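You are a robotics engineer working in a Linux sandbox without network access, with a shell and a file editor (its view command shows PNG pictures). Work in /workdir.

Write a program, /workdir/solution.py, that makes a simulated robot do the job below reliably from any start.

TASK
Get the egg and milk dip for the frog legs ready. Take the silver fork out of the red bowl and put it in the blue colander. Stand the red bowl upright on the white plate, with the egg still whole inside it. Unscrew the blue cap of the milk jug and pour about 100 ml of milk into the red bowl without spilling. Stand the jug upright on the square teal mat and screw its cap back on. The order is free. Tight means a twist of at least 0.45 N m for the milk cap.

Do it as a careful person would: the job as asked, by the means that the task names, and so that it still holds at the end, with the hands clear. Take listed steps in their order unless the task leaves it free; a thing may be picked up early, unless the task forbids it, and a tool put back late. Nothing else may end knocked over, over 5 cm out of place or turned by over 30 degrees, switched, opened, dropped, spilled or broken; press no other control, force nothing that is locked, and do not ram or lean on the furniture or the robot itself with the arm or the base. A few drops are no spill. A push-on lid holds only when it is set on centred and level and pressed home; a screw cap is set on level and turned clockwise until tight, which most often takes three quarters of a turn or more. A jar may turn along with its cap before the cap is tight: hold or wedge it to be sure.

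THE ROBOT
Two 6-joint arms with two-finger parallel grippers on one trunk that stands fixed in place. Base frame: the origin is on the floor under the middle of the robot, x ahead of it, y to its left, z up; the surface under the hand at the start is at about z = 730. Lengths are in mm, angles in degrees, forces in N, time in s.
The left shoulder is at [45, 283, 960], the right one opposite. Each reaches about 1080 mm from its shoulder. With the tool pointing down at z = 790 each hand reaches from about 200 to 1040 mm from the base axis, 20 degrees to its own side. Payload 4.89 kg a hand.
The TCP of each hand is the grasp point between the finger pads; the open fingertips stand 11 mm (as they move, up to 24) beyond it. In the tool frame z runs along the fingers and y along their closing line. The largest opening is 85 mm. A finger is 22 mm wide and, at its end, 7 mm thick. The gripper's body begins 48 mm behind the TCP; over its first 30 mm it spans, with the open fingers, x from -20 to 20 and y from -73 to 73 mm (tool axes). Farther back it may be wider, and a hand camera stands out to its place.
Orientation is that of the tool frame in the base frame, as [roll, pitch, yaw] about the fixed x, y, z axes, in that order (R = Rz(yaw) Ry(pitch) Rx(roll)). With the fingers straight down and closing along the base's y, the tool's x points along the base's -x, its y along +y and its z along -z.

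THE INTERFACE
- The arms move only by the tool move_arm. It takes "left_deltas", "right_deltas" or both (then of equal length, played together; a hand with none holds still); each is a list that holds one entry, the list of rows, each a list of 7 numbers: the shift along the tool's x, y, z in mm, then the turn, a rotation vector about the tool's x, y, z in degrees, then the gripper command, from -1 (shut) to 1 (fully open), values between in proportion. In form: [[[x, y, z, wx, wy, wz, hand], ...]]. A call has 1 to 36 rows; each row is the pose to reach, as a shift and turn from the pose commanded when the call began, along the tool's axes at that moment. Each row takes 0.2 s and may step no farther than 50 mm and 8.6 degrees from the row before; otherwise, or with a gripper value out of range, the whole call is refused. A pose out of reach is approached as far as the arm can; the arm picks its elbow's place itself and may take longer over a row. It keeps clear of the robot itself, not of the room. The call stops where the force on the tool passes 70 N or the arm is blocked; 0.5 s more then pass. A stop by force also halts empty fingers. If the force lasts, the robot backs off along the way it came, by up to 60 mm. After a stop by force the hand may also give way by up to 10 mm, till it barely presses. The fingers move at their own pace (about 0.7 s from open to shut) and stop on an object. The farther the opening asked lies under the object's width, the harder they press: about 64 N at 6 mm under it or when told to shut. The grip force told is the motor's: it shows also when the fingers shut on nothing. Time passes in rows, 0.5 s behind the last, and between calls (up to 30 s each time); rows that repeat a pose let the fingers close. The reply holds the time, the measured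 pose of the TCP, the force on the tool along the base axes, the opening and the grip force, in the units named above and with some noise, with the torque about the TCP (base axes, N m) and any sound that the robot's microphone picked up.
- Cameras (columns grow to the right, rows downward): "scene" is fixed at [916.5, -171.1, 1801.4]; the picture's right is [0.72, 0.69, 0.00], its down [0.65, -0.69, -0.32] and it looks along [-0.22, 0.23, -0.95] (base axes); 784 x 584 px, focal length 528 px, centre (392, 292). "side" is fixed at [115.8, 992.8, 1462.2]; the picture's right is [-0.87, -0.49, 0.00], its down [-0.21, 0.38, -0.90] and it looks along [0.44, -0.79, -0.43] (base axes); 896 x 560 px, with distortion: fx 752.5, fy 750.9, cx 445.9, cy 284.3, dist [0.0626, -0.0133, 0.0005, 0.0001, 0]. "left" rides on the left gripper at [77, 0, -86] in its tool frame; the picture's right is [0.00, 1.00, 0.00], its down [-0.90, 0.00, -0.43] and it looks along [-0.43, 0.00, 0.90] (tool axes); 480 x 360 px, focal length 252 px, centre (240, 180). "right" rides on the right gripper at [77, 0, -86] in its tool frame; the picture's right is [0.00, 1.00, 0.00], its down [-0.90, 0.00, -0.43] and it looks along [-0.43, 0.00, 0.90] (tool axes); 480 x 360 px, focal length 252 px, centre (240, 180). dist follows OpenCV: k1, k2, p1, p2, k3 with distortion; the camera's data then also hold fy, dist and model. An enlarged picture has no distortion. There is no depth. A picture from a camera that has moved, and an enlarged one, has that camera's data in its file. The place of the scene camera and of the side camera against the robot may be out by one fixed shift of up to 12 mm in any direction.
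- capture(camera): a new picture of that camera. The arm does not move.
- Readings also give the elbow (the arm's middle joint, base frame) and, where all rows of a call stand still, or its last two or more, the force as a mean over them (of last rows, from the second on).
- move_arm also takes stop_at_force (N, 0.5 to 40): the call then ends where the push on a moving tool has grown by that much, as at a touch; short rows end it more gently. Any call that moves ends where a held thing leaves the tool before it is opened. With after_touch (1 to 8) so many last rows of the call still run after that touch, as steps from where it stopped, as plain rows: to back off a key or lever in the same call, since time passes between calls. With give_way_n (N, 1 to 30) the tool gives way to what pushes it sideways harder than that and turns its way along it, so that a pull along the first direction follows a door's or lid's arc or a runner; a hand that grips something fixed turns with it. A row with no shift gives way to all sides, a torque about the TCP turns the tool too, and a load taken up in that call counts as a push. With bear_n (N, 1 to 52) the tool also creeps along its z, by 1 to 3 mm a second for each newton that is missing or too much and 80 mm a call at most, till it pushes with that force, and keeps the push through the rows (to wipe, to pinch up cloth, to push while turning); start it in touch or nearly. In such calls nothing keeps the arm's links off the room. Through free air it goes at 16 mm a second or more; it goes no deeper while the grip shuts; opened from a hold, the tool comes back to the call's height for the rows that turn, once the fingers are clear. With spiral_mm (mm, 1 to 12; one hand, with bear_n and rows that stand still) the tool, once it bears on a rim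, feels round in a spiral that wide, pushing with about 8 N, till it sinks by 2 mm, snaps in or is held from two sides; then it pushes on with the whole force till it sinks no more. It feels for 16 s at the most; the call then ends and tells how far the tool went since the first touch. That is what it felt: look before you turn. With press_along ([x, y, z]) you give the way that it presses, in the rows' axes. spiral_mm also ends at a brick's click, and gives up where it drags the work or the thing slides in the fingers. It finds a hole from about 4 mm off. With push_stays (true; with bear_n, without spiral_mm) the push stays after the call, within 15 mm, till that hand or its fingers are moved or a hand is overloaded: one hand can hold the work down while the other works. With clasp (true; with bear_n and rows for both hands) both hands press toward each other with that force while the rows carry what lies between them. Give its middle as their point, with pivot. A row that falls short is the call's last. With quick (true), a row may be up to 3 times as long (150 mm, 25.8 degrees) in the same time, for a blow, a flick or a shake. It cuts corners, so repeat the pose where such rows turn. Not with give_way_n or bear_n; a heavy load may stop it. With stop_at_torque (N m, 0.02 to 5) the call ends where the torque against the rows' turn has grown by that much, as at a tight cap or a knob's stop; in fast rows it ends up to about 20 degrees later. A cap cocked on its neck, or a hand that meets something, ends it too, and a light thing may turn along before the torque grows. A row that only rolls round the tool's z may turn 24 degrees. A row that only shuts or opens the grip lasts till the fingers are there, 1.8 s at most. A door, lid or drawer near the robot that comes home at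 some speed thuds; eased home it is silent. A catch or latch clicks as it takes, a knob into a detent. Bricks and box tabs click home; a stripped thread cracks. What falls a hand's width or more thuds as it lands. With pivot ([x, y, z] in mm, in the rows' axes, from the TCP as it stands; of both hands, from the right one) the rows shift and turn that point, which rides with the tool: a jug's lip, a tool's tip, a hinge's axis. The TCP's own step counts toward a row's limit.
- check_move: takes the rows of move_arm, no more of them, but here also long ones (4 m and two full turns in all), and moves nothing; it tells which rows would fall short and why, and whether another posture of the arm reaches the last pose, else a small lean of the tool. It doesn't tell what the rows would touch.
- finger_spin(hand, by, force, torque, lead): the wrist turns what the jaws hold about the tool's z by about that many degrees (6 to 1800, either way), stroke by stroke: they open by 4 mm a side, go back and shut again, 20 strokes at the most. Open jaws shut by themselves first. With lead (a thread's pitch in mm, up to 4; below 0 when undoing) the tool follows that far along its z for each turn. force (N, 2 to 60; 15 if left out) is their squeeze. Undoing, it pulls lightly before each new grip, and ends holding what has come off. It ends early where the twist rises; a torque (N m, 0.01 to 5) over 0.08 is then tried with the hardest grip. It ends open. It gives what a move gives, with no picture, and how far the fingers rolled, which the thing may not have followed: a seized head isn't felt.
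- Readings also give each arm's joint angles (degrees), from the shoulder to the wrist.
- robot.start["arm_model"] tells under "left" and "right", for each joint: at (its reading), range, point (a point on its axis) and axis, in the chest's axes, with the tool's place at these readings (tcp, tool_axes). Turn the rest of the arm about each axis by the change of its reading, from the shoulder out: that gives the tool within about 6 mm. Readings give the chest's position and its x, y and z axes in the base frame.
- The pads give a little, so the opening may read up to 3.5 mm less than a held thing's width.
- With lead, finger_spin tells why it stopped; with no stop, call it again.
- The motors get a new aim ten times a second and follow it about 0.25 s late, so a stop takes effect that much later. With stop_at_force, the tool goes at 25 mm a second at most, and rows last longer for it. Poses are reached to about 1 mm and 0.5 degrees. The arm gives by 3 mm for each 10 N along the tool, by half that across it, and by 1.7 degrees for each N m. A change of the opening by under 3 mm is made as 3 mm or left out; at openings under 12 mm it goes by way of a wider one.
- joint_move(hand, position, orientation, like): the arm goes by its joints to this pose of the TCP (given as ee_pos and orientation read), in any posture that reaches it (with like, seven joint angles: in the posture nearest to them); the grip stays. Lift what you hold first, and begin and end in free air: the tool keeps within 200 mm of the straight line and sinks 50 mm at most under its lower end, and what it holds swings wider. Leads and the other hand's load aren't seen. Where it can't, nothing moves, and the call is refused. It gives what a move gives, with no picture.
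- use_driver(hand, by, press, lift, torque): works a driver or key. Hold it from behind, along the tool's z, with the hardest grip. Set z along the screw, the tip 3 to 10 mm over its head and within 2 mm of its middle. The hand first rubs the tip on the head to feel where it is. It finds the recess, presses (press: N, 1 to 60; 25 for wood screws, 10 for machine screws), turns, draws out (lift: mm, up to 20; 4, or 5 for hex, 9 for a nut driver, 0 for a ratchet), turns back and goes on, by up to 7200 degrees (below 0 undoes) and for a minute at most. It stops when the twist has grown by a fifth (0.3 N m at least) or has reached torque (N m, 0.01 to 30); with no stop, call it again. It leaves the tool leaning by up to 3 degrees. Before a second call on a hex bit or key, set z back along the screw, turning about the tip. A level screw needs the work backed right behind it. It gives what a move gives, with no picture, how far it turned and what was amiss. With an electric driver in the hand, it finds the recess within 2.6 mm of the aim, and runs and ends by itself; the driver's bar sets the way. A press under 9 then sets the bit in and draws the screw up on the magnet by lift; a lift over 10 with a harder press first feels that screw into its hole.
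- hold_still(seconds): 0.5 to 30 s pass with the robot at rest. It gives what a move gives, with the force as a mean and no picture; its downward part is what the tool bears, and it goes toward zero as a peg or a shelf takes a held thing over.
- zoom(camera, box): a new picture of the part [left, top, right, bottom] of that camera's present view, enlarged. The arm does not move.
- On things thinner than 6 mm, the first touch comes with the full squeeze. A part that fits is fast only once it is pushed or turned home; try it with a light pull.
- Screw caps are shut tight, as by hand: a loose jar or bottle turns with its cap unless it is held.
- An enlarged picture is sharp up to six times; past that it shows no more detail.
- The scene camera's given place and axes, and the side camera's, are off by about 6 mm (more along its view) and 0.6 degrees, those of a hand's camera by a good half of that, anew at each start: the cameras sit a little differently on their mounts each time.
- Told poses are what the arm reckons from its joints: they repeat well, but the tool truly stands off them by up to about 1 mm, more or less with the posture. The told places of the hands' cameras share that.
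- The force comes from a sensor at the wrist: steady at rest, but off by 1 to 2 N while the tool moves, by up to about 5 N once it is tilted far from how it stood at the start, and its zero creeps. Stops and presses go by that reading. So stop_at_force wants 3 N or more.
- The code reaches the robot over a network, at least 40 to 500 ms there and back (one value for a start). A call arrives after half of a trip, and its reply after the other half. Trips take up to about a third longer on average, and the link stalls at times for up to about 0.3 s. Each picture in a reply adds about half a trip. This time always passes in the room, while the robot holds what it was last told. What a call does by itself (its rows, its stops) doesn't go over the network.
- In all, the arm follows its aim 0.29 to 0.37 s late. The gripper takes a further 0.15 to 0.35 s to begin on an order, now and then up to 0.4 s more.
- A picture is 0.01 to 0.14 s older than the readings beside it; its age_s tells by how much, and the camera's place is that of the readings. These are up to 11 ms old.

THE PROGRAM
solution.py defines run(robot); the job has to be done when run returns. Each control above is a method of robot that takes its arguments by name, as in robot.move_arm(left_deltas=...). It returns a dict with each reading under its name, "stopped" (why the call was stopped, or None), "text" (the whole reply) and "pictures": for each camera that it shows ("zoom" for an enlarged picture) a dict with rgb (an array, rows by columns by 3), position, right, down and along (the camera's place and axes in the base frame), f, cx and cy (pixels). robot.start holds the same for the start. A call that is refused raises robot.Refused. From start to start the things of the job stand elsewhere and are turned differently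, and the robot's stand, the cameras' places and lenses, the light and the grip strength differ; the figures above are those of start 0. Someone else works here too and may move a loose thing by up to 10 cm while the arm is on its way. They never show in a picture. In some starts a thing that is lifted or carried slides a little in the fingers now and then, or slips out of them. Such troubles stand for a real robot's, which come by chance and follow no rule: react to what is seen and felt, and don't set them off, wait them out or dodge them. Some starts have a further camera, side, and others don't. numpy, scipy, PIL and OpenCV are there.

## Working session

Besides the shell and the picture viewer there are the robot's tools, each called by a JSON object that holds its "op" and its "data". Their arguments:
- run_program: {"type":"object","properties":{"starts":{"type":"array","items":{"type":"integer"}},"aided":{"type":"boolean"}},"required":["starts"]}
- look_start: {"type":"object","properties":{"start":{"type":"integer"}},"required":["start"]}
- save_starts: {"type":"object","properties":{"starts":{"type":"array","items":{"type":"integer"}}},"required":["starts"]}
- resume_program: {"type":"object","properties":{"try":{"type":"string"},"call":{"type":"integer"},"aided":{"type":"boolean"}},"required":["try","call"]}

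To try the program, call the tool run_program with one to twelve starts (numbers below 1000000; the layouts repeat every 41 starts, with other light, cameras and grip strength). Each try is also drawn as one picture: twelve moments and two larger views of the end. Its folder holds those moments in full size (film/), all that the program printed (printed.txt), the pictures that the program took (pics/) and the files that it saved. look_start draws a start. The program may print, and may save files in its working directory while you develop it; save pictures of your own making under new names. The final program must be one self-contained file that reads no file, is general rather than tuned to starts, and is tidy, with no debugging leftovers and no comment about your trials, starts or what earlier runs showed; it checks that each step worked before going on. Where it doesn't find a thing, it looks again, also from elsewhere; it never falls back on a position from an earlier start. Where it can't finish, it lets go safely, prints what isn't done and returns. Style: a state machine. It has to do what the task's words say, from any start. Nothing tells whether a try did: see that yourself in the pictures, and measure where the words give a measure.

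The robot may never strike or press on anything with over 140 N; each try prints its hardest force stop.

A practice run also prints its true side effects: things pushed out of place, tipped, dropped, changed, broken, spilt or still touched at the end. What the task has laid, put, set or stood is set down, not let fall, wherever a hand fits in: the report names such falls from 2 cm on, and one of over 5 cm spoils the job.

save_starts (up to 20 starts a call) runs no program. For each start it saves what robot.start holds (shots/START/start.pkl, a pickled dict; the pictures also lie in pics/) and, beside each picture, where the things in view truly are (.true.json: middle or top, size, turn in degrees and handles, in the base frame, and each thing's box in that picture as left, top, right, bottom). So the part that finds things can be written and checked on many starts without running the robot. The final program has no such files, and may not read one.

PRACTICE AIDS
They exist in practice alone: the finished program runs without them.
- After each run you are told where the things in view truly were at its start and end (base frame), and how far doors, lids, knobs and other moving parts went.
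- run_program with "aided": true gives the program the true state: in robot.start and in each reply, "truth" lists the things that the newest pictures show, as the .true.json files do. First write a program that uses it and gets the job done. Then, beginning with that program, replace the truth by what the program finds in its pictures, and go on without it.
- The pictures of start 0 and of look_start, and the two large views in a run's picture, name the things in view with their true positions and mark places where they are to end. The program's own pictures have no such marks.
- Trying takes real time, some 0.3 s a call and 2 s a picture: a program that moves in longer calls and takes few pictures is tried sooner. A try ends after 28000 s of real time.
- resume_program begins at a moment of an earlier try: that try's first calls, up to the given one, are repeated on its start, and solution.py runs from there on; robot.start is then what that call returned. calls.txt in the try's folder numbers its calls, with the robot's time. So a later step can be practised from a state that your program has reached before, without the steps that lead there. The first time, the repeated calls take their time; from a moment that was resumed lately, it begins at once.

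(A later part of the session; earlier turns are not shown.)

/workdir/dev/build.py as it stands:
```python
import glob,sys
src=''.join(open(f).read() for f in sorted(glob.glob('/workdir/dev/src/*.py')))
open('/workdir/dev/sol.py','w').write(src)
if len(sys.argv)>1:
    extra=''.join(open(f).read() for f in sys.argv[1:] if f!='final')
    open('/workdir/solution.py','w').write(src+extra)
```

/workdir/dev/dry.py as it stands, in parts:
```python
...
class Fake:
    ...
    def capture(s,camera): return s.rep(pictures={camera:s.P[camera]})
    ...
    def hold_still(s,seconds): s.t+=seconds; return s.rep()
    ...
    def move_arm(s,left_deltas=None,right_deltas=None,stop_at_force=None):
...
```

{"op": "run_program", "data": {"starts": [42,43,44,45,46,47,48,49,50,51,52,53]}}

```text
start 42: the program ran to its end; ended at 270 s after 128 calls; force stops 0; side effects: none; picture: runs/031_start42/film.png
truly, at the start (base frame, mm): fork middle [894.0, -295.0, 877.0], turned 85.0 degrees; colander middle [870.0, -9.0, 780.0], turned -90.0 degrees; red bowl middle [907.0, -320.0, 861.0], turned -90.0 degrees; dinner plate middle [416.0, 60.0, 742.0], turned -12.0 degrees; milk jug middle [906.0, 182.0, 854.0], turned -66.0 degrees; silicone trivet middle [662.0, 110.0, 732.0], turned -80.0 degrees; dial middle [560.0, 350.0, 778.0], turned to 0.0 degrees (shut 0.0, open 355.0); milk cap middle [906.0, 182.0, 973.0], turned -66.0 degrees; kitchen timer middle [560.0, 350.0, 747.0], turned -90.0 degrees
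truly, at the end (base frame, mm): fork middle [906.0, -300.0, 874.0], turned 74.0 degrees; colander middle [870.0, -9.0, 780.0], turned -90.0 degrees; red bowl middle [906.0, -322.0, 861.0], turned -92.0 degrees; dinner plate middle [416.0, 60.0, 742.0], turned -12.0 degrees; milk jug middle [906.0, 182.0, 854.0], turned -66.0 degrees; silicone trivet middle [662.0, 110.0, 732.0], turned -80.0 degrees; tongs middle [335.0, -465.0, 745.0], turned -90.0 degrees; hot plate plug middle [550.0, -712.0, 812.0], turned 180.0 degrees
truly, parts that move: dial turns from 0 (shut) to 355 (open) degrees: 0 at the start, 0 to 0 on the way, 0 at the end; kitchen scale tare button slides from 0 (shut) to 2 (open) mm: -0 at the start, -0 to -0 on the way, -0 at the end; heat knob turns from 0 (shut) to 240 (open) degrees: 0 at the start, 0 to 0 on the way, 0 at the end
STAND_BOWL: the bowl came to rest 29 mm above the plate's well
STAND_BOWL: the bowl came to rest 30 mm above the plate's well
STAND_BOWL: the bowl came to rest 30 mm above the plate's well
STAND_BOWL: the bowl came to rest 31 mm above the plate's well
STAND_BOWL: the bowl came to rest 30 mm above the plate's well
Not done: the bowl on the plate, the fork in the colander, the jug on the mat, the milk in the bowl, the cap tight again

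start 43: the program ran to its end; ended at 508 s after 258 calls; force stops 0; side effects: none; picture: runs/031_start43/film.png
truly, at the start (base frame, mm): fork middle [845.0, -195.0, 877.0], turned 85.0 degrees; colander middle [820.0, 91.0, 780.0], turned -90.0 degrees; red bowl middle [857.0, -220.0, 861.0], turned -90.0 degrees; dinner plate middle [360.0, 152.0, 742.0], turned -74.0 degrees; milk jug middle [856.0, 282.0, 854.0], turned -66.0 degrees; silicone trivet middle [576.0, 60.0, 732.0], turned -17.0 degrees; milk cap middle [856.0, 282.0, 973.0], turned -66.0 degrees; heat knob middle [585.0, -390.0, 772.0], turned to 0.0 degrees (shut 0.0, open 240.0); cast iron skillet middle [857.0, -179.0, 844.0], turned 73.0 degrees; dial middle [510.0, 450.0, 778.0], turned to 0.0 degrees (shut 0.0, open 355.0); hot plate middle [770.0, -275.0, 774.0], turned -90.0 degrees
truly, at the end (base frame, mm): fork middle [814.0, 93.0, 762.0], turned -166.0 degrees; colander middle [818.0, 91.0, 780.0], turned -88.0 degrees; red bowl middle [360.0, 152.0, 775.0], turned -67.0 degrees; dinner plate middle [360.0, 152.0, 742.0], turned -74.0 degrees; milk jug middle [571.0, 60.0, 858.0], turned -104.0 degrees; silicone trivet middle [575.0, 60.0, 732.0], turned -17.0 degrees; hot plate plug middle [500.0, -612.0, 812.0], turned -180.0 degrees; dial middle [510.0, 450.0, 778.0], turned to 0.0 degrees (shut 0.0, open 355.0); kitchen scale tare button middle [484.0, 565.0, 749.0], slid to -0.0 (shut 0.0, open 2.0)
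truly, parts that move: heat knob turns from 0 (shut) to 240 (open) degrees: 0 at the start, 0 to 0 on the way, 0 at the end; dial turns from 0 (shut) to 355 (open) degrees: 0 at the start, 0 to 0 on the way, 0 at the end; kitchen scale tare button slides from 0 (shut) to 2 (open) mm: -0 at the start, -0 to -0 on the way, -0 at the end
Poured about 100 ml.
The dip is ready.

start 44: the program ran to its end; ended at 494 s after 237 calls; force stops 0; side effects: none; picture: runs/031_start44/film.png
truly, at the start (base frame, mm): fork middle [945.0, -345.0, 877.0], turned 85.0 degrees; colander middle [920.0, -59.0, 780.0], turned -90.0 degrees; red bowl middle [957.0, -370.0, 861.0], turned -90.0 degrees; dinner plate middle [466.0, -193.0, 742.0], turned 53.0 degrees; milk jug middle [956.0, 132.0, 854.0], turned -66.0 degrees; silicone trivet middle [611.0, 33.0, 732.0], turned 171.0 degrees; dial middle [610.0, 300.0, 778.0], turned to 0.0 degrees (shut 0.0, open 355.0); kitchen timer middle [610.0, 300.0, 747.0], turned -90.0 degrees; milk cap middle [956.0, 132.0, 973.0], turned -66.0 degrees
truly, at the end (base frame, mm): fork middle [914.0, -59.0, 762.0], turned -166.0 degrees; colander middle [920.0, -59.0, 780.0], turned -90.0 degrees; red bowl middle [466.0, -192.0, 775.0], turned -91.0 degrees; dinner plate middle [466.0, -193.0, 742.0], turned 53.0 degrees; milk jug middle [608.0, 29.0, 858.0], turned -113.0 degrees; silicone trivet middle [610.0, 33.0, 732.0], turned 171.0 degrees; tongs middle [385.0, -515.0, 745.0], turned -90.0 degrees
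truly, parts that move: dial turns from 0 (shut) to 355 (open) degrees: 0 at the start, 0 to 0 on the way, 0 at the end; kitchen scale tare button slides from 0 (shut) to 2 (open) mm: -0 at the start, -0 to -0 on the way, -0 at the end; heat knob turns from 0 (shut) to 240 (open) degrees: 0 at the start, 0 to 0 on the way, 0 at the end
Poured about 92 ml.
The dip is ready.

start 45: the program ran to its end; ended at 523 s after 245 calls; force stops 0; side effects: none; picture: runs/031_start45/film.png
truly, at the start (base frame, mm): fork middle [894.0, -295.0, 877.0], turned 85.0 degrees; colander middle [870.0, -9.0, 780.0], turned -90.0 degrees; red bowl middle [907.0, -320.0, 861.0], turned -90.0 degrees; dinner plate middle [371.0, -207.0, 742.0], turned -91.0 degrees; milk jug middle [906.0, 182.0, 854.0], turned -66.0 degrees; silicone trivet middle [535.0, 186.0, 732.0], turned 99.0 degrees
truly, at the end (base frame, mm): fork middle [862.0, -9.0, 763.0], turned -166.0 degrees; colander middle [869.0, -10.0, 780.0], turned -89.0 degrees; red bowl middle [372.0, -207.0, 775.0], turned -92.0 degrees; dinner plate middle [371.0, -207.0, 742.0], turned -91.0 degrees; milk jug middle [536.0, 180.0, 858.0], turned -98.0 degrees; silicone trivet middle [535.0, 186.0, 732.0], turned 99.0 degrees; milk cap middle [536.0, 180.0, 977.0], turned 173.0 degrees; tongs middle [335.0, -465.0, 745.0], turned -90.0 degrees; hot plate plug middle [550.0, -712.0, 812.0], turned 180.0 degrees
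truly, parts that move: dial turns from 0 (shut) to 355 (open) degrees: 0 at the start, 0 to 0 on the way, 0 at the end; kitchen scale tare button slides from 0 (shut) to 2 (open) mm: -0 at the start, -0 to -0 on the way, -0 at the end; heat knob turns from 0 (shut) to 240 (open) degrees: 0 at the start, 0 to 0 on the way, 0 at the end
Poured about 96 ml.
The dip is ready.

start 46: the program ran to its end; ended at 490 s after 254 calls; force stops 0; side effects: none; picture: runs/031_start46/film.png
truly, at the start (base frame, mm): fork middle [844.0, -245.0, 877.0], turned 85.0 degrees; colander middle [820.0, 41.0, 780.0], turned -90.0 degrees; red bowl middle [857.0, -270.0, 861.0], turned -90.0 degrees; dinner plate middle [427.0, -144.0, 742.0], turned -7.0 degrees; milk jug middle [856.0, 232.0, 854.0], turned -66.0 degrees; silicone trivet middle [397.0, 162.0, 732.0], turned 37.0 degrees; milk cap middle [856.0, 232.0, 973.0], turned -66.0 degrees; cast iron skillet middle [857.0, -229.0, 844.0], turned 73.0 degrees; heat knob middle [585.0, -440.0, 772.0], turned to 0.0 degrees (shut 0.0, open 240.0); dial middle [510.0, 400.0, 778.0], turned to 0.0 degrees (shut 0.0, open 355.0); hot plate middle [770.0, -325.0, 774.0], turned -90.0 degrees; egg middle [886.0, -269.0, 849.0], turned 172.0 degrees
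truly, at the end (base frame, mm): fork middle [817.0, 44.0, 762.0], turned -166.0 degrees; colander middle [819.0, 40.0, 780.0], turned -89.0 degrees; red bowl middle [426.0, -143.0, 775.0], turned -89.0 degrees; dinner plate middle [427.0, -144.0, 742.0], turned -7.0 degrees; milk jug middle [398.0, 163.0, 858.0], turned -73.0 degrees; silicone trivet middle [396.0, 162.0, 732.0], turned 37.0 degrees; milk cap middle [398.0, 163.0, 977.0], turned -164.0 degrees; hot plate plug middle [500.0, -662.0, 812.0], turned 180.0 degrees; dial middle [510.0, 400.0, 778.0], turned to 0.0 degrees (shut 0.0, open 355.0); kitchen scale tare button middle [484.0, 515.0, 749.0], slid to -0.0 (shut 0.0, open 2.0); tongs middle [285.0, -415.0, 745.0], turned -90.0 degrees
truly, parts that move: heat knob turns from 0 (shut) to 240 (open) degrees: 0 at the start, 0 to 0 on the way, 0 at the end; dial turns from 0 (shut) to 355 (open) degrees: 0 at the start, 0 to 0 on the way, 0 at the end; kitchen scale tare button slides from 0 (shut) to 2 (open) mm: -0 at the start, -0 to -0 on the way, -0 at the end
Poured about 96 ml.
The dip is ready.

start 47: the program ran to its end; ended at 548 s after 239 calls; force stops 0; side effects: none; picture: runs/031_start47/film.png
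truly, at the start (base frame, mm): fork middle [844.0, -245.0, 877.0], turned 85.0 degrees; colander middle [820.0, 41.0, 780.0], turned -90.0 degrees; red bowl middle [857.0, -270.0, 861.0], turned -90.0 degrees; dinner plate middle [368.0, -95.0, 742.0], turned -93.0 degrees; milk jug middle [856.0, 232.0, 854.0], turned -66.0 degrees; silicone trivet middle [588.0, 153.0, 732.0], turned -12.0 degrees; milk cap middle [856.0, 232.0, 973.0], turned -66.0 degrees; paper towel roll middle [838.0, 477.0, 880.0], turned -90.0 degrees; dial middle [510.0, 400.0, 778.0], turned to 0.0 degrees (shut 0.0, open 355.0); standing whisk middle [715.0, 534.0, 851.0], turned -90.0 degrees; kitchen timer middle [510.0, 400.0, 747.0], turned -90.0 degrees; cast iron skillet middle [857.0, -229.0, 844.0], turned 73.0 degrees; heat knob middle [585.0, -440.0, 772.0], turned to 0.0 degrees (shut 0.0, open 240.0); hot plate middle [770.0, -325.0, 774.0], turned -90.0 degrees; egg middle [886.0, -269.0, 849.0], turned 172.0 degrees
truly, at the end (base frame, mm): fork middle [811.0, 42.0, 763.0], turned -166.0 degrees; colander middle [819.0, 41.0, 780.0], turned -90.0 degrees; red bowl middle [369.0, -95.0, 775.0], turned -89.0 degrees; dinner plate middle [368.0, -95.0, 742.0], turned -93.0 degrees; milk jug middle [587.0, 152.0, 858.0], turned -98.0 degrees; silicone trivet middle [588.0, 153.0, 732.0], turned -11.0 degrees; hot plate plug middle [500.0, -662.0, 812.0], turned 180.0 degrees; dial middle [510.0, 400.0, 778.0], turned to 0.0 degrees (shut 0.0, open 355.0); kitchen scale tare button middle [484.0, 515.0, 749.0], slid to -0.0 (shut 0.0, open 2.0); tongs middle [285.0, -415.0, 745.0], turned -90.0 degrees
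truly, parts that move: dial turns from 0 (shut) to 355 (open) degrees: 0 at the start, 0 to 0 on the way, 0 at the end; heat knob turns from 0 (shut) to 240 (open) degrees: 0 at the start, 0 to 0 on the way, 0 at the end; kitchen scale tare button slides from 0 (shut) to 2 (open) mm: -0 at the start, -0 to -0 on the way, -0 at the end
Poured about 92 ml.
The dip is ready.

start 48: the program ran to its end; ended at 541 s after 242 calls; force stops 0; side effects: none; picture: runs/031_start48/film.png
truly, at the start (base frame, mm): fork middle [844.0, -245.0, 877.0], turned 85.0 degrees; colander middle [820.0, 41.0, 780.0], turned -90.0 degrees; red bowl middle [857.0, -270.0, 861.0], turned -90.0 degrees; dinner plate middle [372.0, -43.0, 742.0], turned 170.0 degrees; milk jug middle [856.0, 232.0, 854.0], turned -66.0 degrees; silicone trivet middle [412.0, 198.0, 732.0], turned -123.0 degrees; milk cap middle [856.0, 232.0, 973.0], turned -66.0 degrees; cast iron skillet middle [857.0, -229.0, 844.0], turned 73.0 degrees; heat knob middle [585.0, -440.0, 772.0], turned to 0.0 degrees (shut 0.0, open 240.0)
truly, at the end (base frame, mm): fork middle [807.0, 41.0, 763.0], turned -166.0 degrees; colander middle [818.0, 41.0, 780.0], turned -91.0 degrees; red bowl middle [372.0, -41.0, 775.0], turned -69.0 degrees; dinner plate middle [372.0, -43.0, 742.0], turned 170.0 degrees; milk jug middle [413.0, 202.0, 858.0], turned -70.0 degrees; silicone trivet middle [412.0, 197.0, 732.0], turned -123.0 degrees; milk cap middle [413.0, 202.0, 977.0], turned -157.0 degrees; hot plate plug middle [500.0, -662.0, 812.0], turned 180.0 degrees; dial middle [510.0, 400.0, 778.0], turned to 0.0 degrees (shut 0.0, open 355.0); kitchen scale tare button middle [484.0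, 515.0, 749.0], slid to -0.0 (shut 0.0, open 2.0); tongs middle [285.0, -415.0, 745.0], turned -90.0 degrees
truly, parts that move: heat knob turns from 0 (shut) to 240 (open) degrees: 0 at the start, 0 to 0 on the way, 0 at the end; dial turns from 0 (shut) to 355 (open) degrees: 0 at the start, 0 to 0 on the way, 0 at the end; kitchen scale tare button slides from 0 (shut) to 2 (open) mm: -0 at the start, -0 to -0 on the way, -0 at the end
Poured about 91 ml.
The dip is ready.

start 49: the program ran to its end; ended at 523 s after 247 calls; force stops 0; side effects: none; picture: runs/031_start49/film.png
truly, at the start (base frame, mm): fork middle [895.0, -345.0, 877.0], turned 85.0 degrees; colander middle [870.0, -59.0, 780.0], turned -90.0 degrees; red bowl middle [907.0, -370.0, 861.0], turned -90.0 degrees; dinner plate middle [474.0, -121.0, 742.0], turned -112.0 degrees; milk jug middle [906.0, 132.0, 854.0], turned -66.0 degrees; silicone trivet middle [709.0, 223.0, 732.0], turned -125.0 degrees; dial middle [560.0, 300.0, 778.0], turned to 0.0 degrees (shut 0.0, open 355.0); milk cap middle [906.0, 132.0, 973.0], turned -66.0 degrees; kitchen timer middle [560.0, 300.0, 747.0], turned -90.0 degrees
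truly, at the end (base frame, mm): fork middle [862.0, -60.0, 761.0], turned -166.0 degrees; colander middle [867.0, -60.0, 780.0], turned -90.0 degrees; red bowl middle [474.0, -120.0, 775.0], turned -92.0 degrees; dinner plate middle [474.0, -121.0, 742.0], turned -112.0 degrees; milk jug middle [708.0, 219.0, 858.0], turned -102.0 degrees; silicone trivet middle [709.0, 222.0, 732.0], turned -125.0 degrees; tongs middle [335.0, -515.0, 745.0], turned -90.0 degrees
truly, parts that move: dial turns from 0 (shut) to 355 (open) degrees: 0 at the start, 0 to 0 on the way, 0 at the end; kitchen scale tare button slides from 0 (shut) to 2 (open) mm: -0 at the start, -0 to -0 on the way, -0 at the end; heat knob turns from 0 (shut) to 240 (open) degrees: 0 at the start, 0 to 0 on the way, 0 at the end
Poured about 94 ml.
The dip is ready.

start 50: the program ran to its end; ended at 621 s after 249 calls; force stops 0; side effects: none; picture: runs/031_start50/film.png
truly, at the start (base frame, mm): fork middle [894.0, -245.0, 877.0], turned 85.0 degrees; colander middle [870.0, 41.0, 780.0], turned -90.0 degrees; red bowl middle [907.0, -270.0, 861.0], turned -90.0 degrees; dinner plate middle [433.0, -73.0, 742.0], turned 87.0 degrees; milk jug middle [906.0, 232.0, 854.0], turned -66.0 degrees; silicone trivet middle [366.0, 206.0, 732.0], turned -168.0 degrees
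truly, at the end (base frame, mm): fork middle [862.0, 42.0, 762.0], turned -166.0 degrees; colander middle [868.0, 40.0, 780.0], turned -89.0 degrees; red bowl middle [434.0, -71.0, 775.0], turned -89.0 degrees; dinner plate middle [433.0, -73.0, 742.0], turned 87.0 degrees; milk jug middle [368.0, 213.0, 858.0], turned -68.0 degrees; silicone trivet middle [365.0, 206.0, 732.0], turned -168.0 degrees; milk cap middle [368.0, 213.0, 977.0], turned -156.0 degrees; hot plate plug middle [550.0, -662.0, 812.0], turned 180.0 degrees; tongs middle [335.0, -415.0, 745.0], turned -90.0 degrees
truly, parts that move: dial turns from 0 (shut) to 355 (open) degrees: 0 at the start, 0 to 0 on the way, 0 at the end; kitchen scale tare button slides from 0 (shut) to 2 (open) mm: -0 at the start, -0 to -0 on the way, -0 at the end; heat knob turns from 0 (shut) to 240 (open) degrees: 0 at the start, 0 to 0 on the way, 0 at the end
Poured about 104 ml.
The dip is ready.

start 51: the program ran to its end; ended at 514 s after 243 calls; force stops 0; side effects: none; picture: runs/031_start51/film.png
truly, at the start (base frame, mm): fork middle [845.0, -145.0, 877.0], turned 85.0 degrees; colander middle [820.0, 141.0, 780.0], turned -90.0 degrees; red bowl middle [857.0, -170.0, 861.0], turned -90.0 degrees; dinner plate middle [439.0, 30.0, 742.0], turned 87.0 degrees; milk jug middle [856.0, 332.0, 854.0], turned -66.0 degrees; silicone trivet middle [608.0, 228.0, 732.0], turned -76.0 degrees; milk cap middle [856.0, 332.0, 973.0], turned -66.0 degrees; heat knob middle [585.0, -340.0, 772.0], turned to 0.0 degrees (shut 0.0, open 240.0); cast iron skillet middle [857.0, -129.0, 844.0], turned 73.0 degrees
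truly, at the end (base frame, mm): fork middle [813.0, 140.0, 762.0], turned -163.0 degrees; colander middle [819.0, 141.0, 780.0], turned -90.0 degrees; red bowl middle [439.0, 31.0, 775.0], turned -88.0 degrees; dinner plate middle [439.0, 30.0, 742.0], turned 87.0 degrees; milk jug middle [609.0, 223.0, 858.0], turned -101.0 degrees; silicone trivet middle [607.0, 228.0, 732.0], turned -76.0 degrees; hot plate plug middle [500.0, -562.0, 812.0], turned -180.0 degrees; dial middle [510.0, 500.0, 778.0], turned to 0.0 degrees (shut 0.0, open 355.0); milk cap middle [609.0, 223.0, 977.0], turned 168.0 degrees
truly, parts that move: heat knob turns from 0 (shut) to 240 (open) degrees: 0 at the start, 0 to 0 on the way, 0 at the end; dial turns from 0 (shut) to 355 (open) degrees: 0 at the start, 0 to 0 on the way, 0 at the end; kitchen scale tare button slides from 0 (shut) to 2 (open) mm: -0 at the start, -0 to -0 on the way, -0 at the end
Poured about 92 ml.
The dip is ready.

start 52: the program ran to its end; ended at 492 s after 243 calls; force stops 0; side effects: none; picture: runs/031_start52/film.png
truly, at the start (base frame, mm): fork middle [844.0, -245.0, 877.0], turned 85.0 degrees; colander middle [820.0, 41.0, 780.0], turned -90.0 degrees; red bowl middle [857.0, -270.0, 861.0], turned -90.0 degrees; dinner plate middle [376.0, -131.0, 742.0], turned 89.0 degrees; milk jug middle [856.0, 232.0, 854.0], turned -66.0 degrees; silicone trivet middle [426.0, 235.0, 732.0], turned 132.0 degrees; milk cap middle [856.0, 232.0, 973.0], turned -66.0 degrees; dial middle [510.0, 400.0, 778.0], turned to 0.0 degrees (shut 0.0, open 355.0)
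truly, at the end (base frame, mm): fork middle [813.0, 42.0, 762.0], turned -165.0 degrees; colander middle [820.0, 40.0, 780.0], turned -89.0 degrees; red bowl middle [376.0, -129.0, 775.0], turned -89.0 degrees; dinner plate middle [376.0, -131.0, 742.0], turned 89.0 degrees; milk jug middle [425.0, 231.0, 858.0], turned -74.0 degrees; silicone trivet middle [426.0, 235.0, 732.0], turned 132.0 degrees; milk cap middle [425.0, 231.0, 977.0], turned -162.0 degrees; hot plate plug middle [500.0, -662.0, 812.0], turned 180.0 degrees; dial middle [510.0, 400.0, 778.0], turned to 0.0 degrees (shut 0.0, open 355.0); kitchen scale tare button middle [484.0, 515.0, 749.0], slid to -0.0 (shut 0.0, open 2.0); tongs middle [285.0, -415.0, 745.0], turned -90.0 degrees
truly, parts that move: dial turns from 0 (shut) to 355 (open) degrees: 0 at the start, 0 to 0 on the way, 0 at the end; kitchen scale tare button slides from 0 (shut) to 2 (open) mm: -0 at the start, -0 to -0 on the way, -0 at the end; heat knob turns from 0 (shut) to 240 (open) degrees: 0 at the start, 0 to 0 on the way, 0 at the end
Poured about 98 ml.
The dip is ready.

start 53: the program ran to its end; ended at 655 s after 276 calls; force stops 0; side effects: none; picture: runs/031_start53/film.png
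truly, at the start (base frame, mm): fork middle [894.0, -245.0, 877.0], turned 85.0 degrees; colander middle [870.0, 41.0, 780.0], turned -90.0 degrees; red bowl middle [907.0, -270.0, 861.0], turned -90.0 degrees; dinner plate middle [497.0, 95.0, 742.0], turned -68.0 degrees; milk jug middle [906.0, 232.0, 854.0], turned -66.0 degrees; silicone trivet middle [425.0, 308.0, 732.0], turned -177.0 degrees; milk cap middle [906.0, 232.0, 973.0], turned -66.0 degrees; dial middle [560.0, 400.0, 778.0], turned to 0.0 degrees (shut 0.0, open 355.0)
truly, at the end (base frame, mm): fork middle [861.0, 45.0, 762.0], turned -165.0 degrees; colander middle [868.0, 41.0, 780.0], turned -91.0 degrees; red bowl middle [497.0, 96.0, 775.0], turned -89.0 degrees; dinner plate middle [497.0, 95.0, 742.0], turned -68.0 degrees; milk jug middle [427.0, 310.0, 858.0], turned -56.0 degrees; silicone trivet middle [424.0, 308.0, 732.0], turned -177.0 degrees; milk cap middle [427.0, 310.0, 977.0], turned -157.0 degrees; hot plate plug middle [550.0, -662.0, 812.0], turned 180.0 degrees; tongs middle [335.0, -415.0, 745.0], turned -90.0 degrees
truly, parts that move: dial turns from 0 (shut) to 355 (open) degrees: 0 at the start, 0 to 0 on the way, 0 at the end; kitchen scale tare button slides from 0 (shut) to 2 (open) mm: -0 at the start, -0 to -0 on the way, -0 at the end; heat knob turns from 0 (shut) to 240 (open) degrees: 0 at the start, 0 to 0 on the way, 0 at the end
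Poured about 100 ml.
RETURN_JUG: the left arm fell short by 182 mm and 52 degrees
The dip is ready.
```

View /workdir/runs/031_start42/film.png

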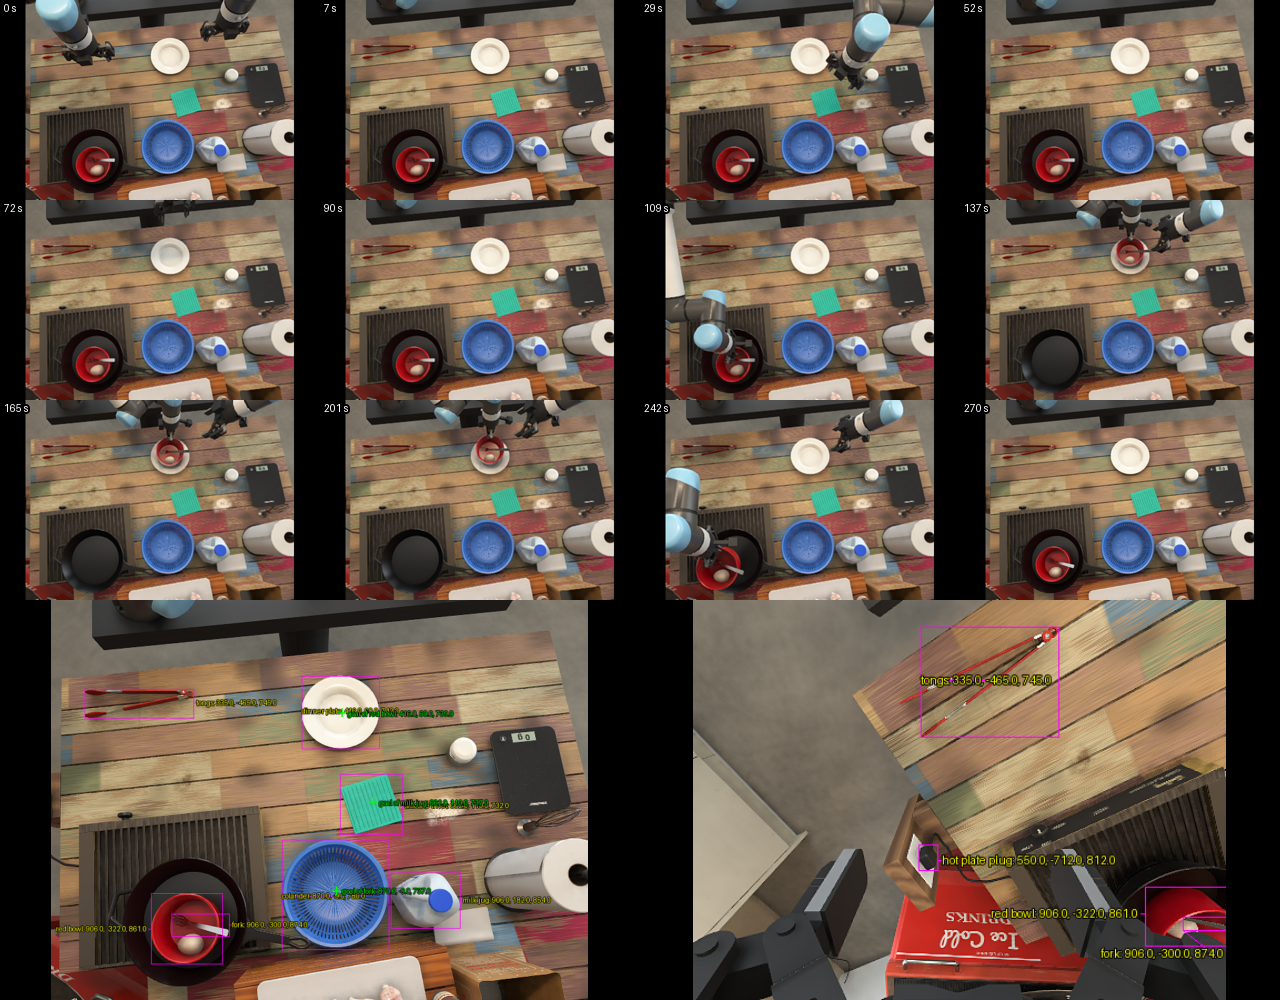

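```bash
cd /workdir/runs/031_start42; ls . pics film; sed -n 40,130p calls.txt | cut -c1-220
```

```text
.:
calls.txt
film
film.png
pics
printed.txt
solution.py

film:
00_0s.png
01_7s.png
02_29s.png
03_52s.png
04_72s.png
05_90s.png
06_109s.png
07_137s.png
08_165s.png
09_201s.png
10_242s.png
11_270s.png

pics:
000_left.json
000_left.png
000_right.json
000_right.png
000_scene.json
000_scene.png
000_side.json
000_side.png
001_left.json
001_left.png
002_right.json
002_right.png
003_scene.json
003_scene.png
007_scene.json
007_scene.png
011_zoom.json
011_zoom.png
016_zoom.json
016_zoom.png
021_zoom.json
021_zoom.png
026_zoom.json
026_zoom.png
031_zoom.json
031_zoom.png
035_zoom.json
035_zoom.png
039_zoom.json
039_zoom.png
044_zoom.json
044_zoom.png
048_zoom.json
048_zoom.png
052_zoom.json
052_zoom.png
056_zoom.json
056_zoom.png
059_zoom.json
059_zoom.png
060_scene.json
060_scene.png
064_zoom.json
064_zoom.png
065_zoom.json
065_zoom.png
069_zoom.json
069_zoom.png
075_zoom.json
075_zoom.png
082_zoom.json
082_zoom.png
083_zoom.json
083_zoom.png
092_zoom.json
092_zoom.png
097_zoom.json
097_zoom.png
098_zoom.json
098_zoom.png
106_zoom.json
106_zoom.png
111_zoom.json
111_zoom.png
112_zoom.json
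112_zoom.png
120_zoom.json
120_zoom.png
125_zoom.json
125_zoom.png
126_zoom.json
126_zoom.png
134_zoom.json
134_zoom.png
139_zoom.json
139_zoom.png
140_zoom.json
140_zoom.png
40 78.3 s move_arm
41 78.4 s zoom
42 80.6 s move_arm
43 83.9 s move_arm
44 84.0 s zoom
45 90.2 s move_arm
46 90.3 s zoom
47 90.5 s capture
48 92.3 s move_arm
49 96.4 s move_arm
50 96.5 s zoom
51 96.7 s zoom
52 100.8 s move_arm
53 103.0 s move_arm
54 103.0 s zoom
55 105.7 s move_arm
56 109.0 s move_arm
57 111.2 s move_arm
58 114.3 s move_arm
59 114.4 s zoom
60 121.8 s move_arm
61 124.5 s move_arm
62 129.8 s move_arm
63 131.9 s move_arm
64 132.0 s zoom
65 132.1 s zoom
66 134.1 s move_arm
67 135.5 s move_arm
68 136.9 s move_arm
69 139.3 s move_arm
70 141.2 s move_arm
71 146.3 s move_arm
72 146.4 s zoom
73 148.5 s move_arm
74 153.6 s move_arm
75 155.7 s move_arm
76 155.8 s zoom
77 156.0 s zoom
78 158.0 s move_arm
79 159.2 s move_arm
80 160.6 s move_arm
81 162.9 s move_arm
82 164.8 s move_arm
83 169.9 s move_arm
84 170.0 s zoom
85 172.1 s move_arm
86 177.3 s move_arm
87 179.4 s move_arm
88 179.5 s zoom
89 179.6 s zoom
90 181.6 s move_arm
91 183.0 s move_arm
92 184.3 s move_arm
93 186.7 s move_arm
94 188.6 s move_arm
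95 193.8 s move_arm
96 193.9 s zoom
97 195.9 s move_arm
98 201.1 s move_arm
99 203.2 s move_arm
100 203.3 s zoom
101 203.5 s zoom
102 205.5 s move_arm
103 206.7 s move_arm
104 208.0 s move_arm
105 210.3 s move_arm
106 212.2 s move_arm
107 217.4 s move_arm
108 217.4 s zoom
109 219.5 s move_arm
110 224.7 s move_arm
111 226.8 s move_arm
112 226.9 s zoom
113 227.0 s zoom
114 229.0 s move_arm
115 230.4 s move_arm
116 234.3 s move_arm
117 241.7 s move_arm
118 244.8 s move_arm
119 246.5 s move_arm
120 248.4 s move_arm
121 251.2 s move_arm
122 253.5 s move_arm
123 255.6 s move_arm
124 259.5 s move_arm
125 260.9 s move_arm
126 263.2 s move_arm
127 265.1 s move_arm
128 270.2 s move_arm
```

```bash
cd /workdir; cat > solution.py <<'EOF'
import numpy as np
from scipy.spatial.transform import Rotation
def show(t,r):
    print(t,r['time'],'p',r['right_ee_pos'],'o',r['right_orientation'],'F',r['right_ft_force'],'M',r['right_moment'],'w',r['right_grip_width'],r['right_gripper_force'],'J',r['right_joint angles'],'LF',r['left_ft_force'],r['left_ee_pos'],'stop',r.get('stopped'))
def down(robot,r,mm,n,**k):
    R=Rotation.from_euler('xyz',r['right_orientation'],degrees=True).as_matrix()
    d=R.T@[0,0,-mm]
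    return robot.move_arm(right_deltas=[[[*(d*(i+1)/n).tolist(),0,0,0,-1] for i in range(n)]],**k)
def run(robot):
    r=robot.start; show('start',r)
    r=down(robot,r,50,25,stop_at_force=4); show('feel',r); print(r['text'])
    r=robot.hold_still(seconds=1); show('still',r)
    robot.capture(camera='left'); robot.capture(camera='side')
    for i in range(5):
        r=down(robot,r,2,2); show('step',r)
    r=robot.hold_still(seconds=1); show('still',r)
    r=down(robot,r,36,18,stop_at_force=4); show('feel',r)
    r=robot.hold_still(seconds=1); show('still',r)
    robot.capture(camera='left'); robot.capture(camera='side')
EOF
```

```text
(no output)
```

{"op": "resume_program", "data": {"try": "031_start42", "call": 66}}

```text
start 42: the program ran to its end; ended at 148 s after 14 calls; force stops 0; side effects: red bowl is still touched; picture: runs/032_start42/film.png
truly, at the start (base frame, mm): fork middle [894.0, -295.0, 877.0], turned 85.0 degrees; colander middle [870.0, -9.0, 780.0], turned -90.0 degrees; red bowl middle [907.0, -320.0, 861.0], turned -90.0 degrees; dinner plate middle [416.0, 60.0, 742.0], turned -12.0 degrees; milk jug middle [906.0, 182.0, 854.0], turned -66.0 degrees; silicone trivet middle [662.0, 110.0, 732.0], turned -80.0 degrees; dial middle [560.0, 350.0, 778.0], turned to 0.0 degrees (shut 0.0, open 355.0); milk cap middle [906.0, 182.0, 973.0], turned -66.0 degrees; kitchen timer middle [560.0, 350.0, 747.0], turned -90.0 degrees
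truly, at the end (base frame, mm): fork middle [413.0, 80.0, 788.0], turned 74.0 degrees; colander middle [870.0, -9.0, 780.0], turned -90.0 degrees; red bowl middle [414.0, 58.0, 775.0], turned -92.0 degrees; dinner plate middle [416.0, 60.0, 742.0], turned -11.0 degrees; milk jug middle [906.0, 182.0, 854.0], turned -66.0 degrees; silicone trivet middle [662.0, 110.0, 732.0], turned -80.0 degrees; egg middle [450.0, 52.0, 762.0], turned 162.0 degrees; dial middle [560.0, 350.0, 778.0], turned to 0.0 degrees (shut 0.0, open 355.0); kitchen timer middle [560.0, 350.0, 747.0], turned -90.0 degrees; kitchen scale tare button middle [534.0, 465.0, 749.0], slid to -0.0 (shut 0.0, open 2.0)
truly, parts that move: dial turns from 0 (shut) to 355 (open) degrees: 0 at the start, 0 to 0 on the way, 0 at the end; kitchen scale tare button slides from 0 (shut) to 2 (open) mm: -0 at the start, -0 to -0 on the way, -0 at the end; heat knob turns from 0 (shut) to 240 (open) degrees: 0 at the start, 0 to 0 on the way, 0 at the end
width: 4.3
right_gripper_force: 47.0
right_joint angles: [47.9, 23.4, 0.0, 114.3, 142.7, 95.9, 140.1]
right_elbow: [167.9, -289.9, 1349.9]
right joints allow a turn about the tool's z of: [30.0, -310.0]
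chest position: [0.2, 0.1, 960.0]
chest axes: [[1.0, 0.0, -0.0001], [0.0, 1.0, -0.0001], [0.0001, 0.0001, 1.0]]
stopped in row 4 (right hand): the force on the tool changed by as much as was asked; the commanded pose now lies on the row's line, as far along as the tool got
still 137.2 p [350.0, 63.0, 828.6] o [172.6, 0.0, 87.6] F [0.9, -0.2, 0.0] M [-0.01, -0.07, -0.02] w 4.3 46.9 J [47.8, 23.4, 0.0, 114.2, 142.4, 95.7, 139.9] LF [0.6, 1.3, 0.7] [440.6, 151.7, 967.3] stop None
step 138.6 p [349.8, 63.3, 828.0] o [172.4, 0.0, 87.6] F [-1.2, -0.1, 2.7] M [-0.07, -0.12, -0.05] w 4.3 46.8 J [47.9, 23.5, 0.0, 114.3, 142.7, 95.8, 140.1] LF [1.1, 1.3, 0.7] [440.5, 151.7, 967.4] stop None
step 139.7 p [349.4, 63.4, 826.6] o [172.2, 0.0, 87.5] F [-2.4, 0.0, 4.1] M [-0.12, -0.38, -0.07] w 4.3 46.9 J [48.0, 23.7, 0.0, 114.4, 143.1, 96.0, 140.2] LF [1.3, 1.5, 0.7] [440.5, 151.7, 967.4] stop None
step 140.8 p [349.1, 63.5, 825.3] o [171.9, 0.0, 87.5] F [-2.5, 0.5, 5.2] M [-0.17, -0.46, -0.06] w 4.3 46.7 J [48.1, 23.8, 0.0, 114.6, 143.5, 96.2, 140.3] LF [1.2, 1.7, 0.7] [440.4, 151.7, 967.4] stop None
step 142.0 p [349.3, 63.3, 824.0] o [171.7, -0.1, 87.6] F [-3.4, 0.8, 7.6] M [-0.13, -0.65, -0.03] w 4.8 47.2 J [48.1, 23.9, 0.0, 114.8, 144.1, 96.3, 140.2] LF [1.1, 1.3, 0.5] [440.4, 151.7, 967.4] stop None
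step 143.1 p [349.0, 63.8, 822.5] o [171.6, 0.0, 87.5] F [-3.2, 0.1, 8.0] M [-0.19, -0.64, -0.09] w 4.8 47.4 J [48.2, 24.1, 0.0, 114.8, 144.2, 96.5, 140.4] LF [1.2, 1.6, 0.8] [440.4, 151.7, 967.4] stop None
still 144.7 p [349.2, 63.7, 822.3] o [171.6, 0.0, 87.5] F [-2.7, 0.4, 6.9] M [-0.2, -0.67, -0.08] w 4.8 47.5 J [48.2, 24.1, 0.0, 114.8, 144.3, 96.5, 140.4] LF [1.0, 1.4, 1.1] [440.4, 151.7, 967.4] stop None
feel 146.1 p [349.4, 63.8, 820.6] o [170.1, 0.0, 87.5] F [1.6, -0.3, 1.2] M [-0.03, -0.53, -0.01] w 4.8 47.5 J [48.7, 24.3, 0.0, 115.4, 146.0, 97.7, 140.8] LF [1.1, 2.0, 0.8] [440.6, 151.7, 967.3] stop stopped in row 4 (right hand): the force on the tool changed by as much as was asked; the commanded pose now lies on the row's line, as far along as the tool got
still 147.7 p [349.1, 63.7, 820.5] o [170.0, -0.1, 87.6] F [1.3, -0.1, 2.7] M [-0.01, -0.6, 0.01] w 4.8 47.1 J [48.8, 24.3, 0.0, 115.4, 146.1, 97.7, 140.7] LF [1.0, 1.9, 0.6] [440.5, 151.7, 967.3] stop None
```

```bash
cd /workdir/runs/032_start42; head -20 printed.txt | cut -c1-330; ls pics; cd ../031_start42; python3 - <<'EOF'
from PIL import Image
ims=[Image.open(f'pics/{n}_zoom.png').convert('RGB') for n in ('064','065','069','075','082','083')]
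print([i.size for i in ims])
W=Image.new('RGB',(480*3,720))
for k,i in enumerate(ims): W.paste(i.resize((480,360)),(480*(k%3),360*(k//3)))
W.save('/workdir/v/out.png')
EOF
```

```text
start 134.1 p [349.8, 63.1, 829.5] o [172.7, 0.0, 87.7] F [-0.6, 0.9, 0.0] M [-0.04, -0.05, 0.02] w 4.3 47.3 J [47.7, 23.3, 0.0, 114.2, 142.2, 95.6, 139.8] LF [1.4, 1.2, 0.7] [440.6, 151.7, 967.3] stop None
feel 135.4 p [349.7, 63.1, 828.3] o [172.3, 0.0, 87.6] F [1.3, 0.0, -2.7] M [0.0, 0.13, -0.01] w 4.3 47.0 J [47.9, 23.4, 0.0, 114.3, 142.7, 95.9, 140.1] LF [1.1, 1.5, 0.7] [440.6, 151.8, 967.3] stop stopped in row 4 (right hand): the force on the tool changed by as much as was asked; the commanded pose now lies on the row's line
time: 135.4
left_ee_pos: [440.6, 151.8, 967.3]
left_orientation: [-179.9, 32.1, 75.4]
left_ft_force: [1.1, 1.5, 0.7]
left_moment: [-0.14, 0.12, -0.03]
left_grip_width: 85.3
left_gripper_force: 0.0
left_joint angles: [1.4, -2.8, 0.0, 123.0, 112.0, 58.9, -105.6]
left_elbow: [38.9, 413.9, 1384.9]
right_ee_pos: [349.7, 63.1, 828.3]
right_orientation: [172.3, 0.0, 87.6]
right_ft_force: [1.3, 0.0, -2.7]
right_moment: [0.0, 0.13, -0.01]
right_grip_width: 4.3
right_gripper_force: 47.0
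right_joint angles: [47.9, 23.4, 0.0, 114.3, 142.7, 95.9, 140.1]
right_elbow: [167.9, -289.9, 1349.9]
right joints allow a turn about the tool's z of: [30.0, -310.0]
089_left.json
089_left.png
090_side.json
090_side.png
100_left.json
100_left.png
101_side.json
101_side.png
[(480, 360), (480, 360), (480, 360), (784, 584), (480, 360), (480, 360)]
```

View /workdir/v/out.png

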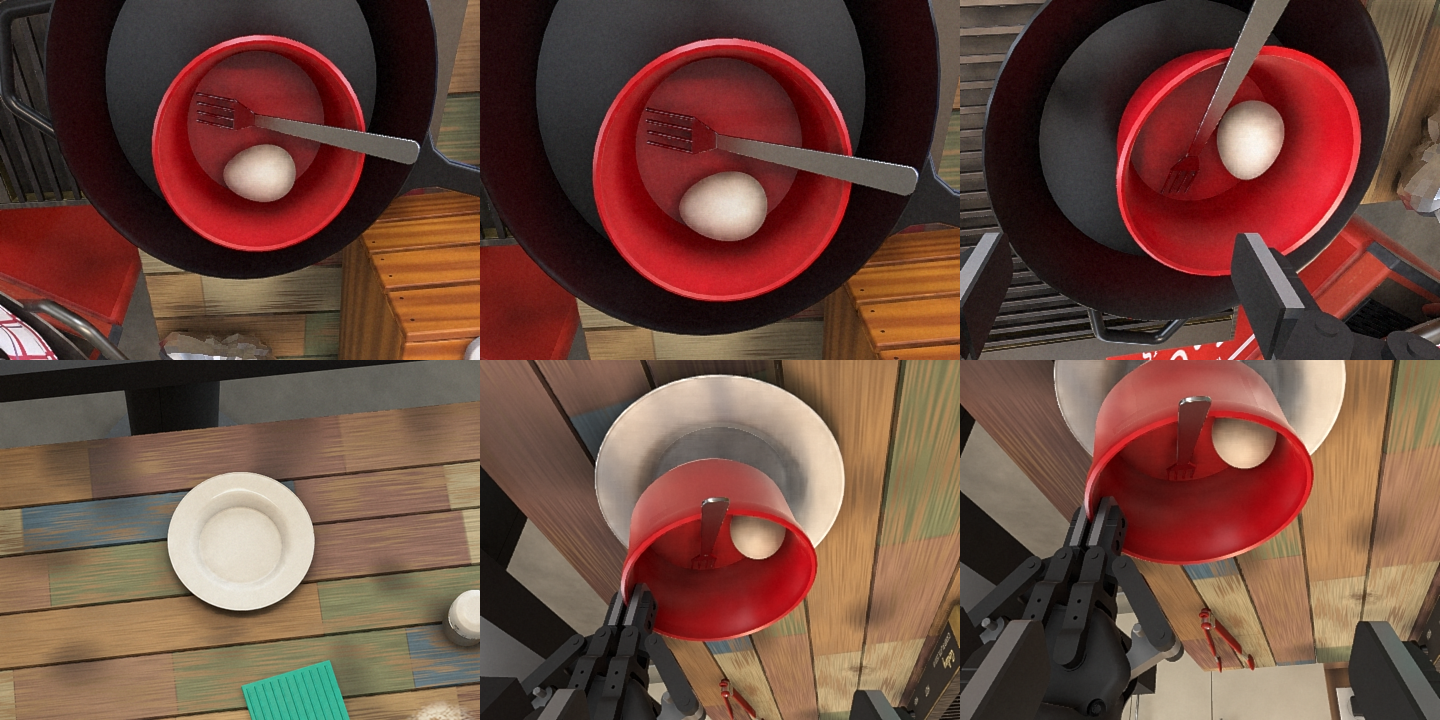

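```bash
cd /workdir/dev; python3 build.py final; cat /workdir/runs/031_start42/pics/083_zoom.json; cat common.py | head -40; grep -h "regard\|lower<stand_bowl\|take<take_bowl" /workdir/runs/02[134]*/log.txt | grep -E "feel<lower<stand_bowl" | sed -E 's/.* p\[([^]]*)\] w([0-9.]*).*/\1 \2/' | awk '{printf "%s/%s ", $3,$4}'
```

```text
{"position": [470.0, 259.3, 998.6], "right": [0.9671, -0.2546, -0.0019], "down": [-0.1351, -0.5192, 0.8439], "along": [-0.2158, -0.8158, -0.5365], "f": 428.0, "cx": 241.7, "cy": 181.7, "age_s": 0.114}import pickle, json, numpy as np, cv2, os
def load(s):
    return pickle.load(open(f'/workdir/shots/{s}/start.pkl','rb'))
def truth(s):
    T={}
    for c in ['scene','left','right','side']:
        p=f'/workdir/shots/{s}/pics/000_{c}.true.json'
        if os.path.exists(p):
            for t in json.load(open(p))['things']:
                T.setdefault(t['name'],t)
    return T
def sheet(ims,cols,path,scale=1):
    h=max(i.shape[0] for i in ims); w=max(i.shape[1] for i in ims)
    rows=(len(ims)+cols-1)//cols
    S=np.zeros((rows*h,cols*w,3),np.uint8)
    for k,i in enumerate(ims):
        S[k//cols*h:k//cols*h+i.shape[0],k%cols*w:k%cols*w+i.shape[1]]=i
    if scale!=1: S=cv2.resize(S,None,fx=scale,fy=scale,interpolation=cv2.INTER_AREA if scale<1 else cv2.INTER_CUBIC)
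    cv2.imwrite(path,S[:,:,::-1])
def rv(run,n):
    import sol,glob
    pic,p,R=pickle.load(open(glob.glob(f'/workdir/runs/{run}*/v{n:03d}.pkl')[0],'rb')); v=sol.View(pic); v.pose=sol.Pose(p,R); return v
def overlay(v,shape,foot,yaw=0,col=(255,255,0),img=None):
    img=np.ascontiguousarray(v.rgb.astype(np.uint8)) if img is None else img
    pts,_=shape.outline(v,yaw if hasattr(yaw,"R") else __import__("sol").slanted(np.array(foot,float),yaw))
    for p in v.project(np.array(foot,float)+pts)[::2]: cv2.circle(img,(int(round(p[0])),int(round(p[1]))),1,col,-1)
    return img
809/6.0 809/4.8 806/5.2 809/6.1 809/5.0 808/6.5 816/4.8 806/5.2 807/6.1 809/4.8 808/6.0 807/5.6 806/4.9 811/4.9 808/4.7 808/5.5 809/5.1 806/5.7 810/5.5 808/4.8 830/4.6 823/4.8 809/4.8 809/4.9 799/5.3 800/5.2 800/5.1 799/6.5 800/5.3 805/5.2 800/5.7 800/5.9 799/6.6 799/5.3 799/5.2 800/5.2 
```

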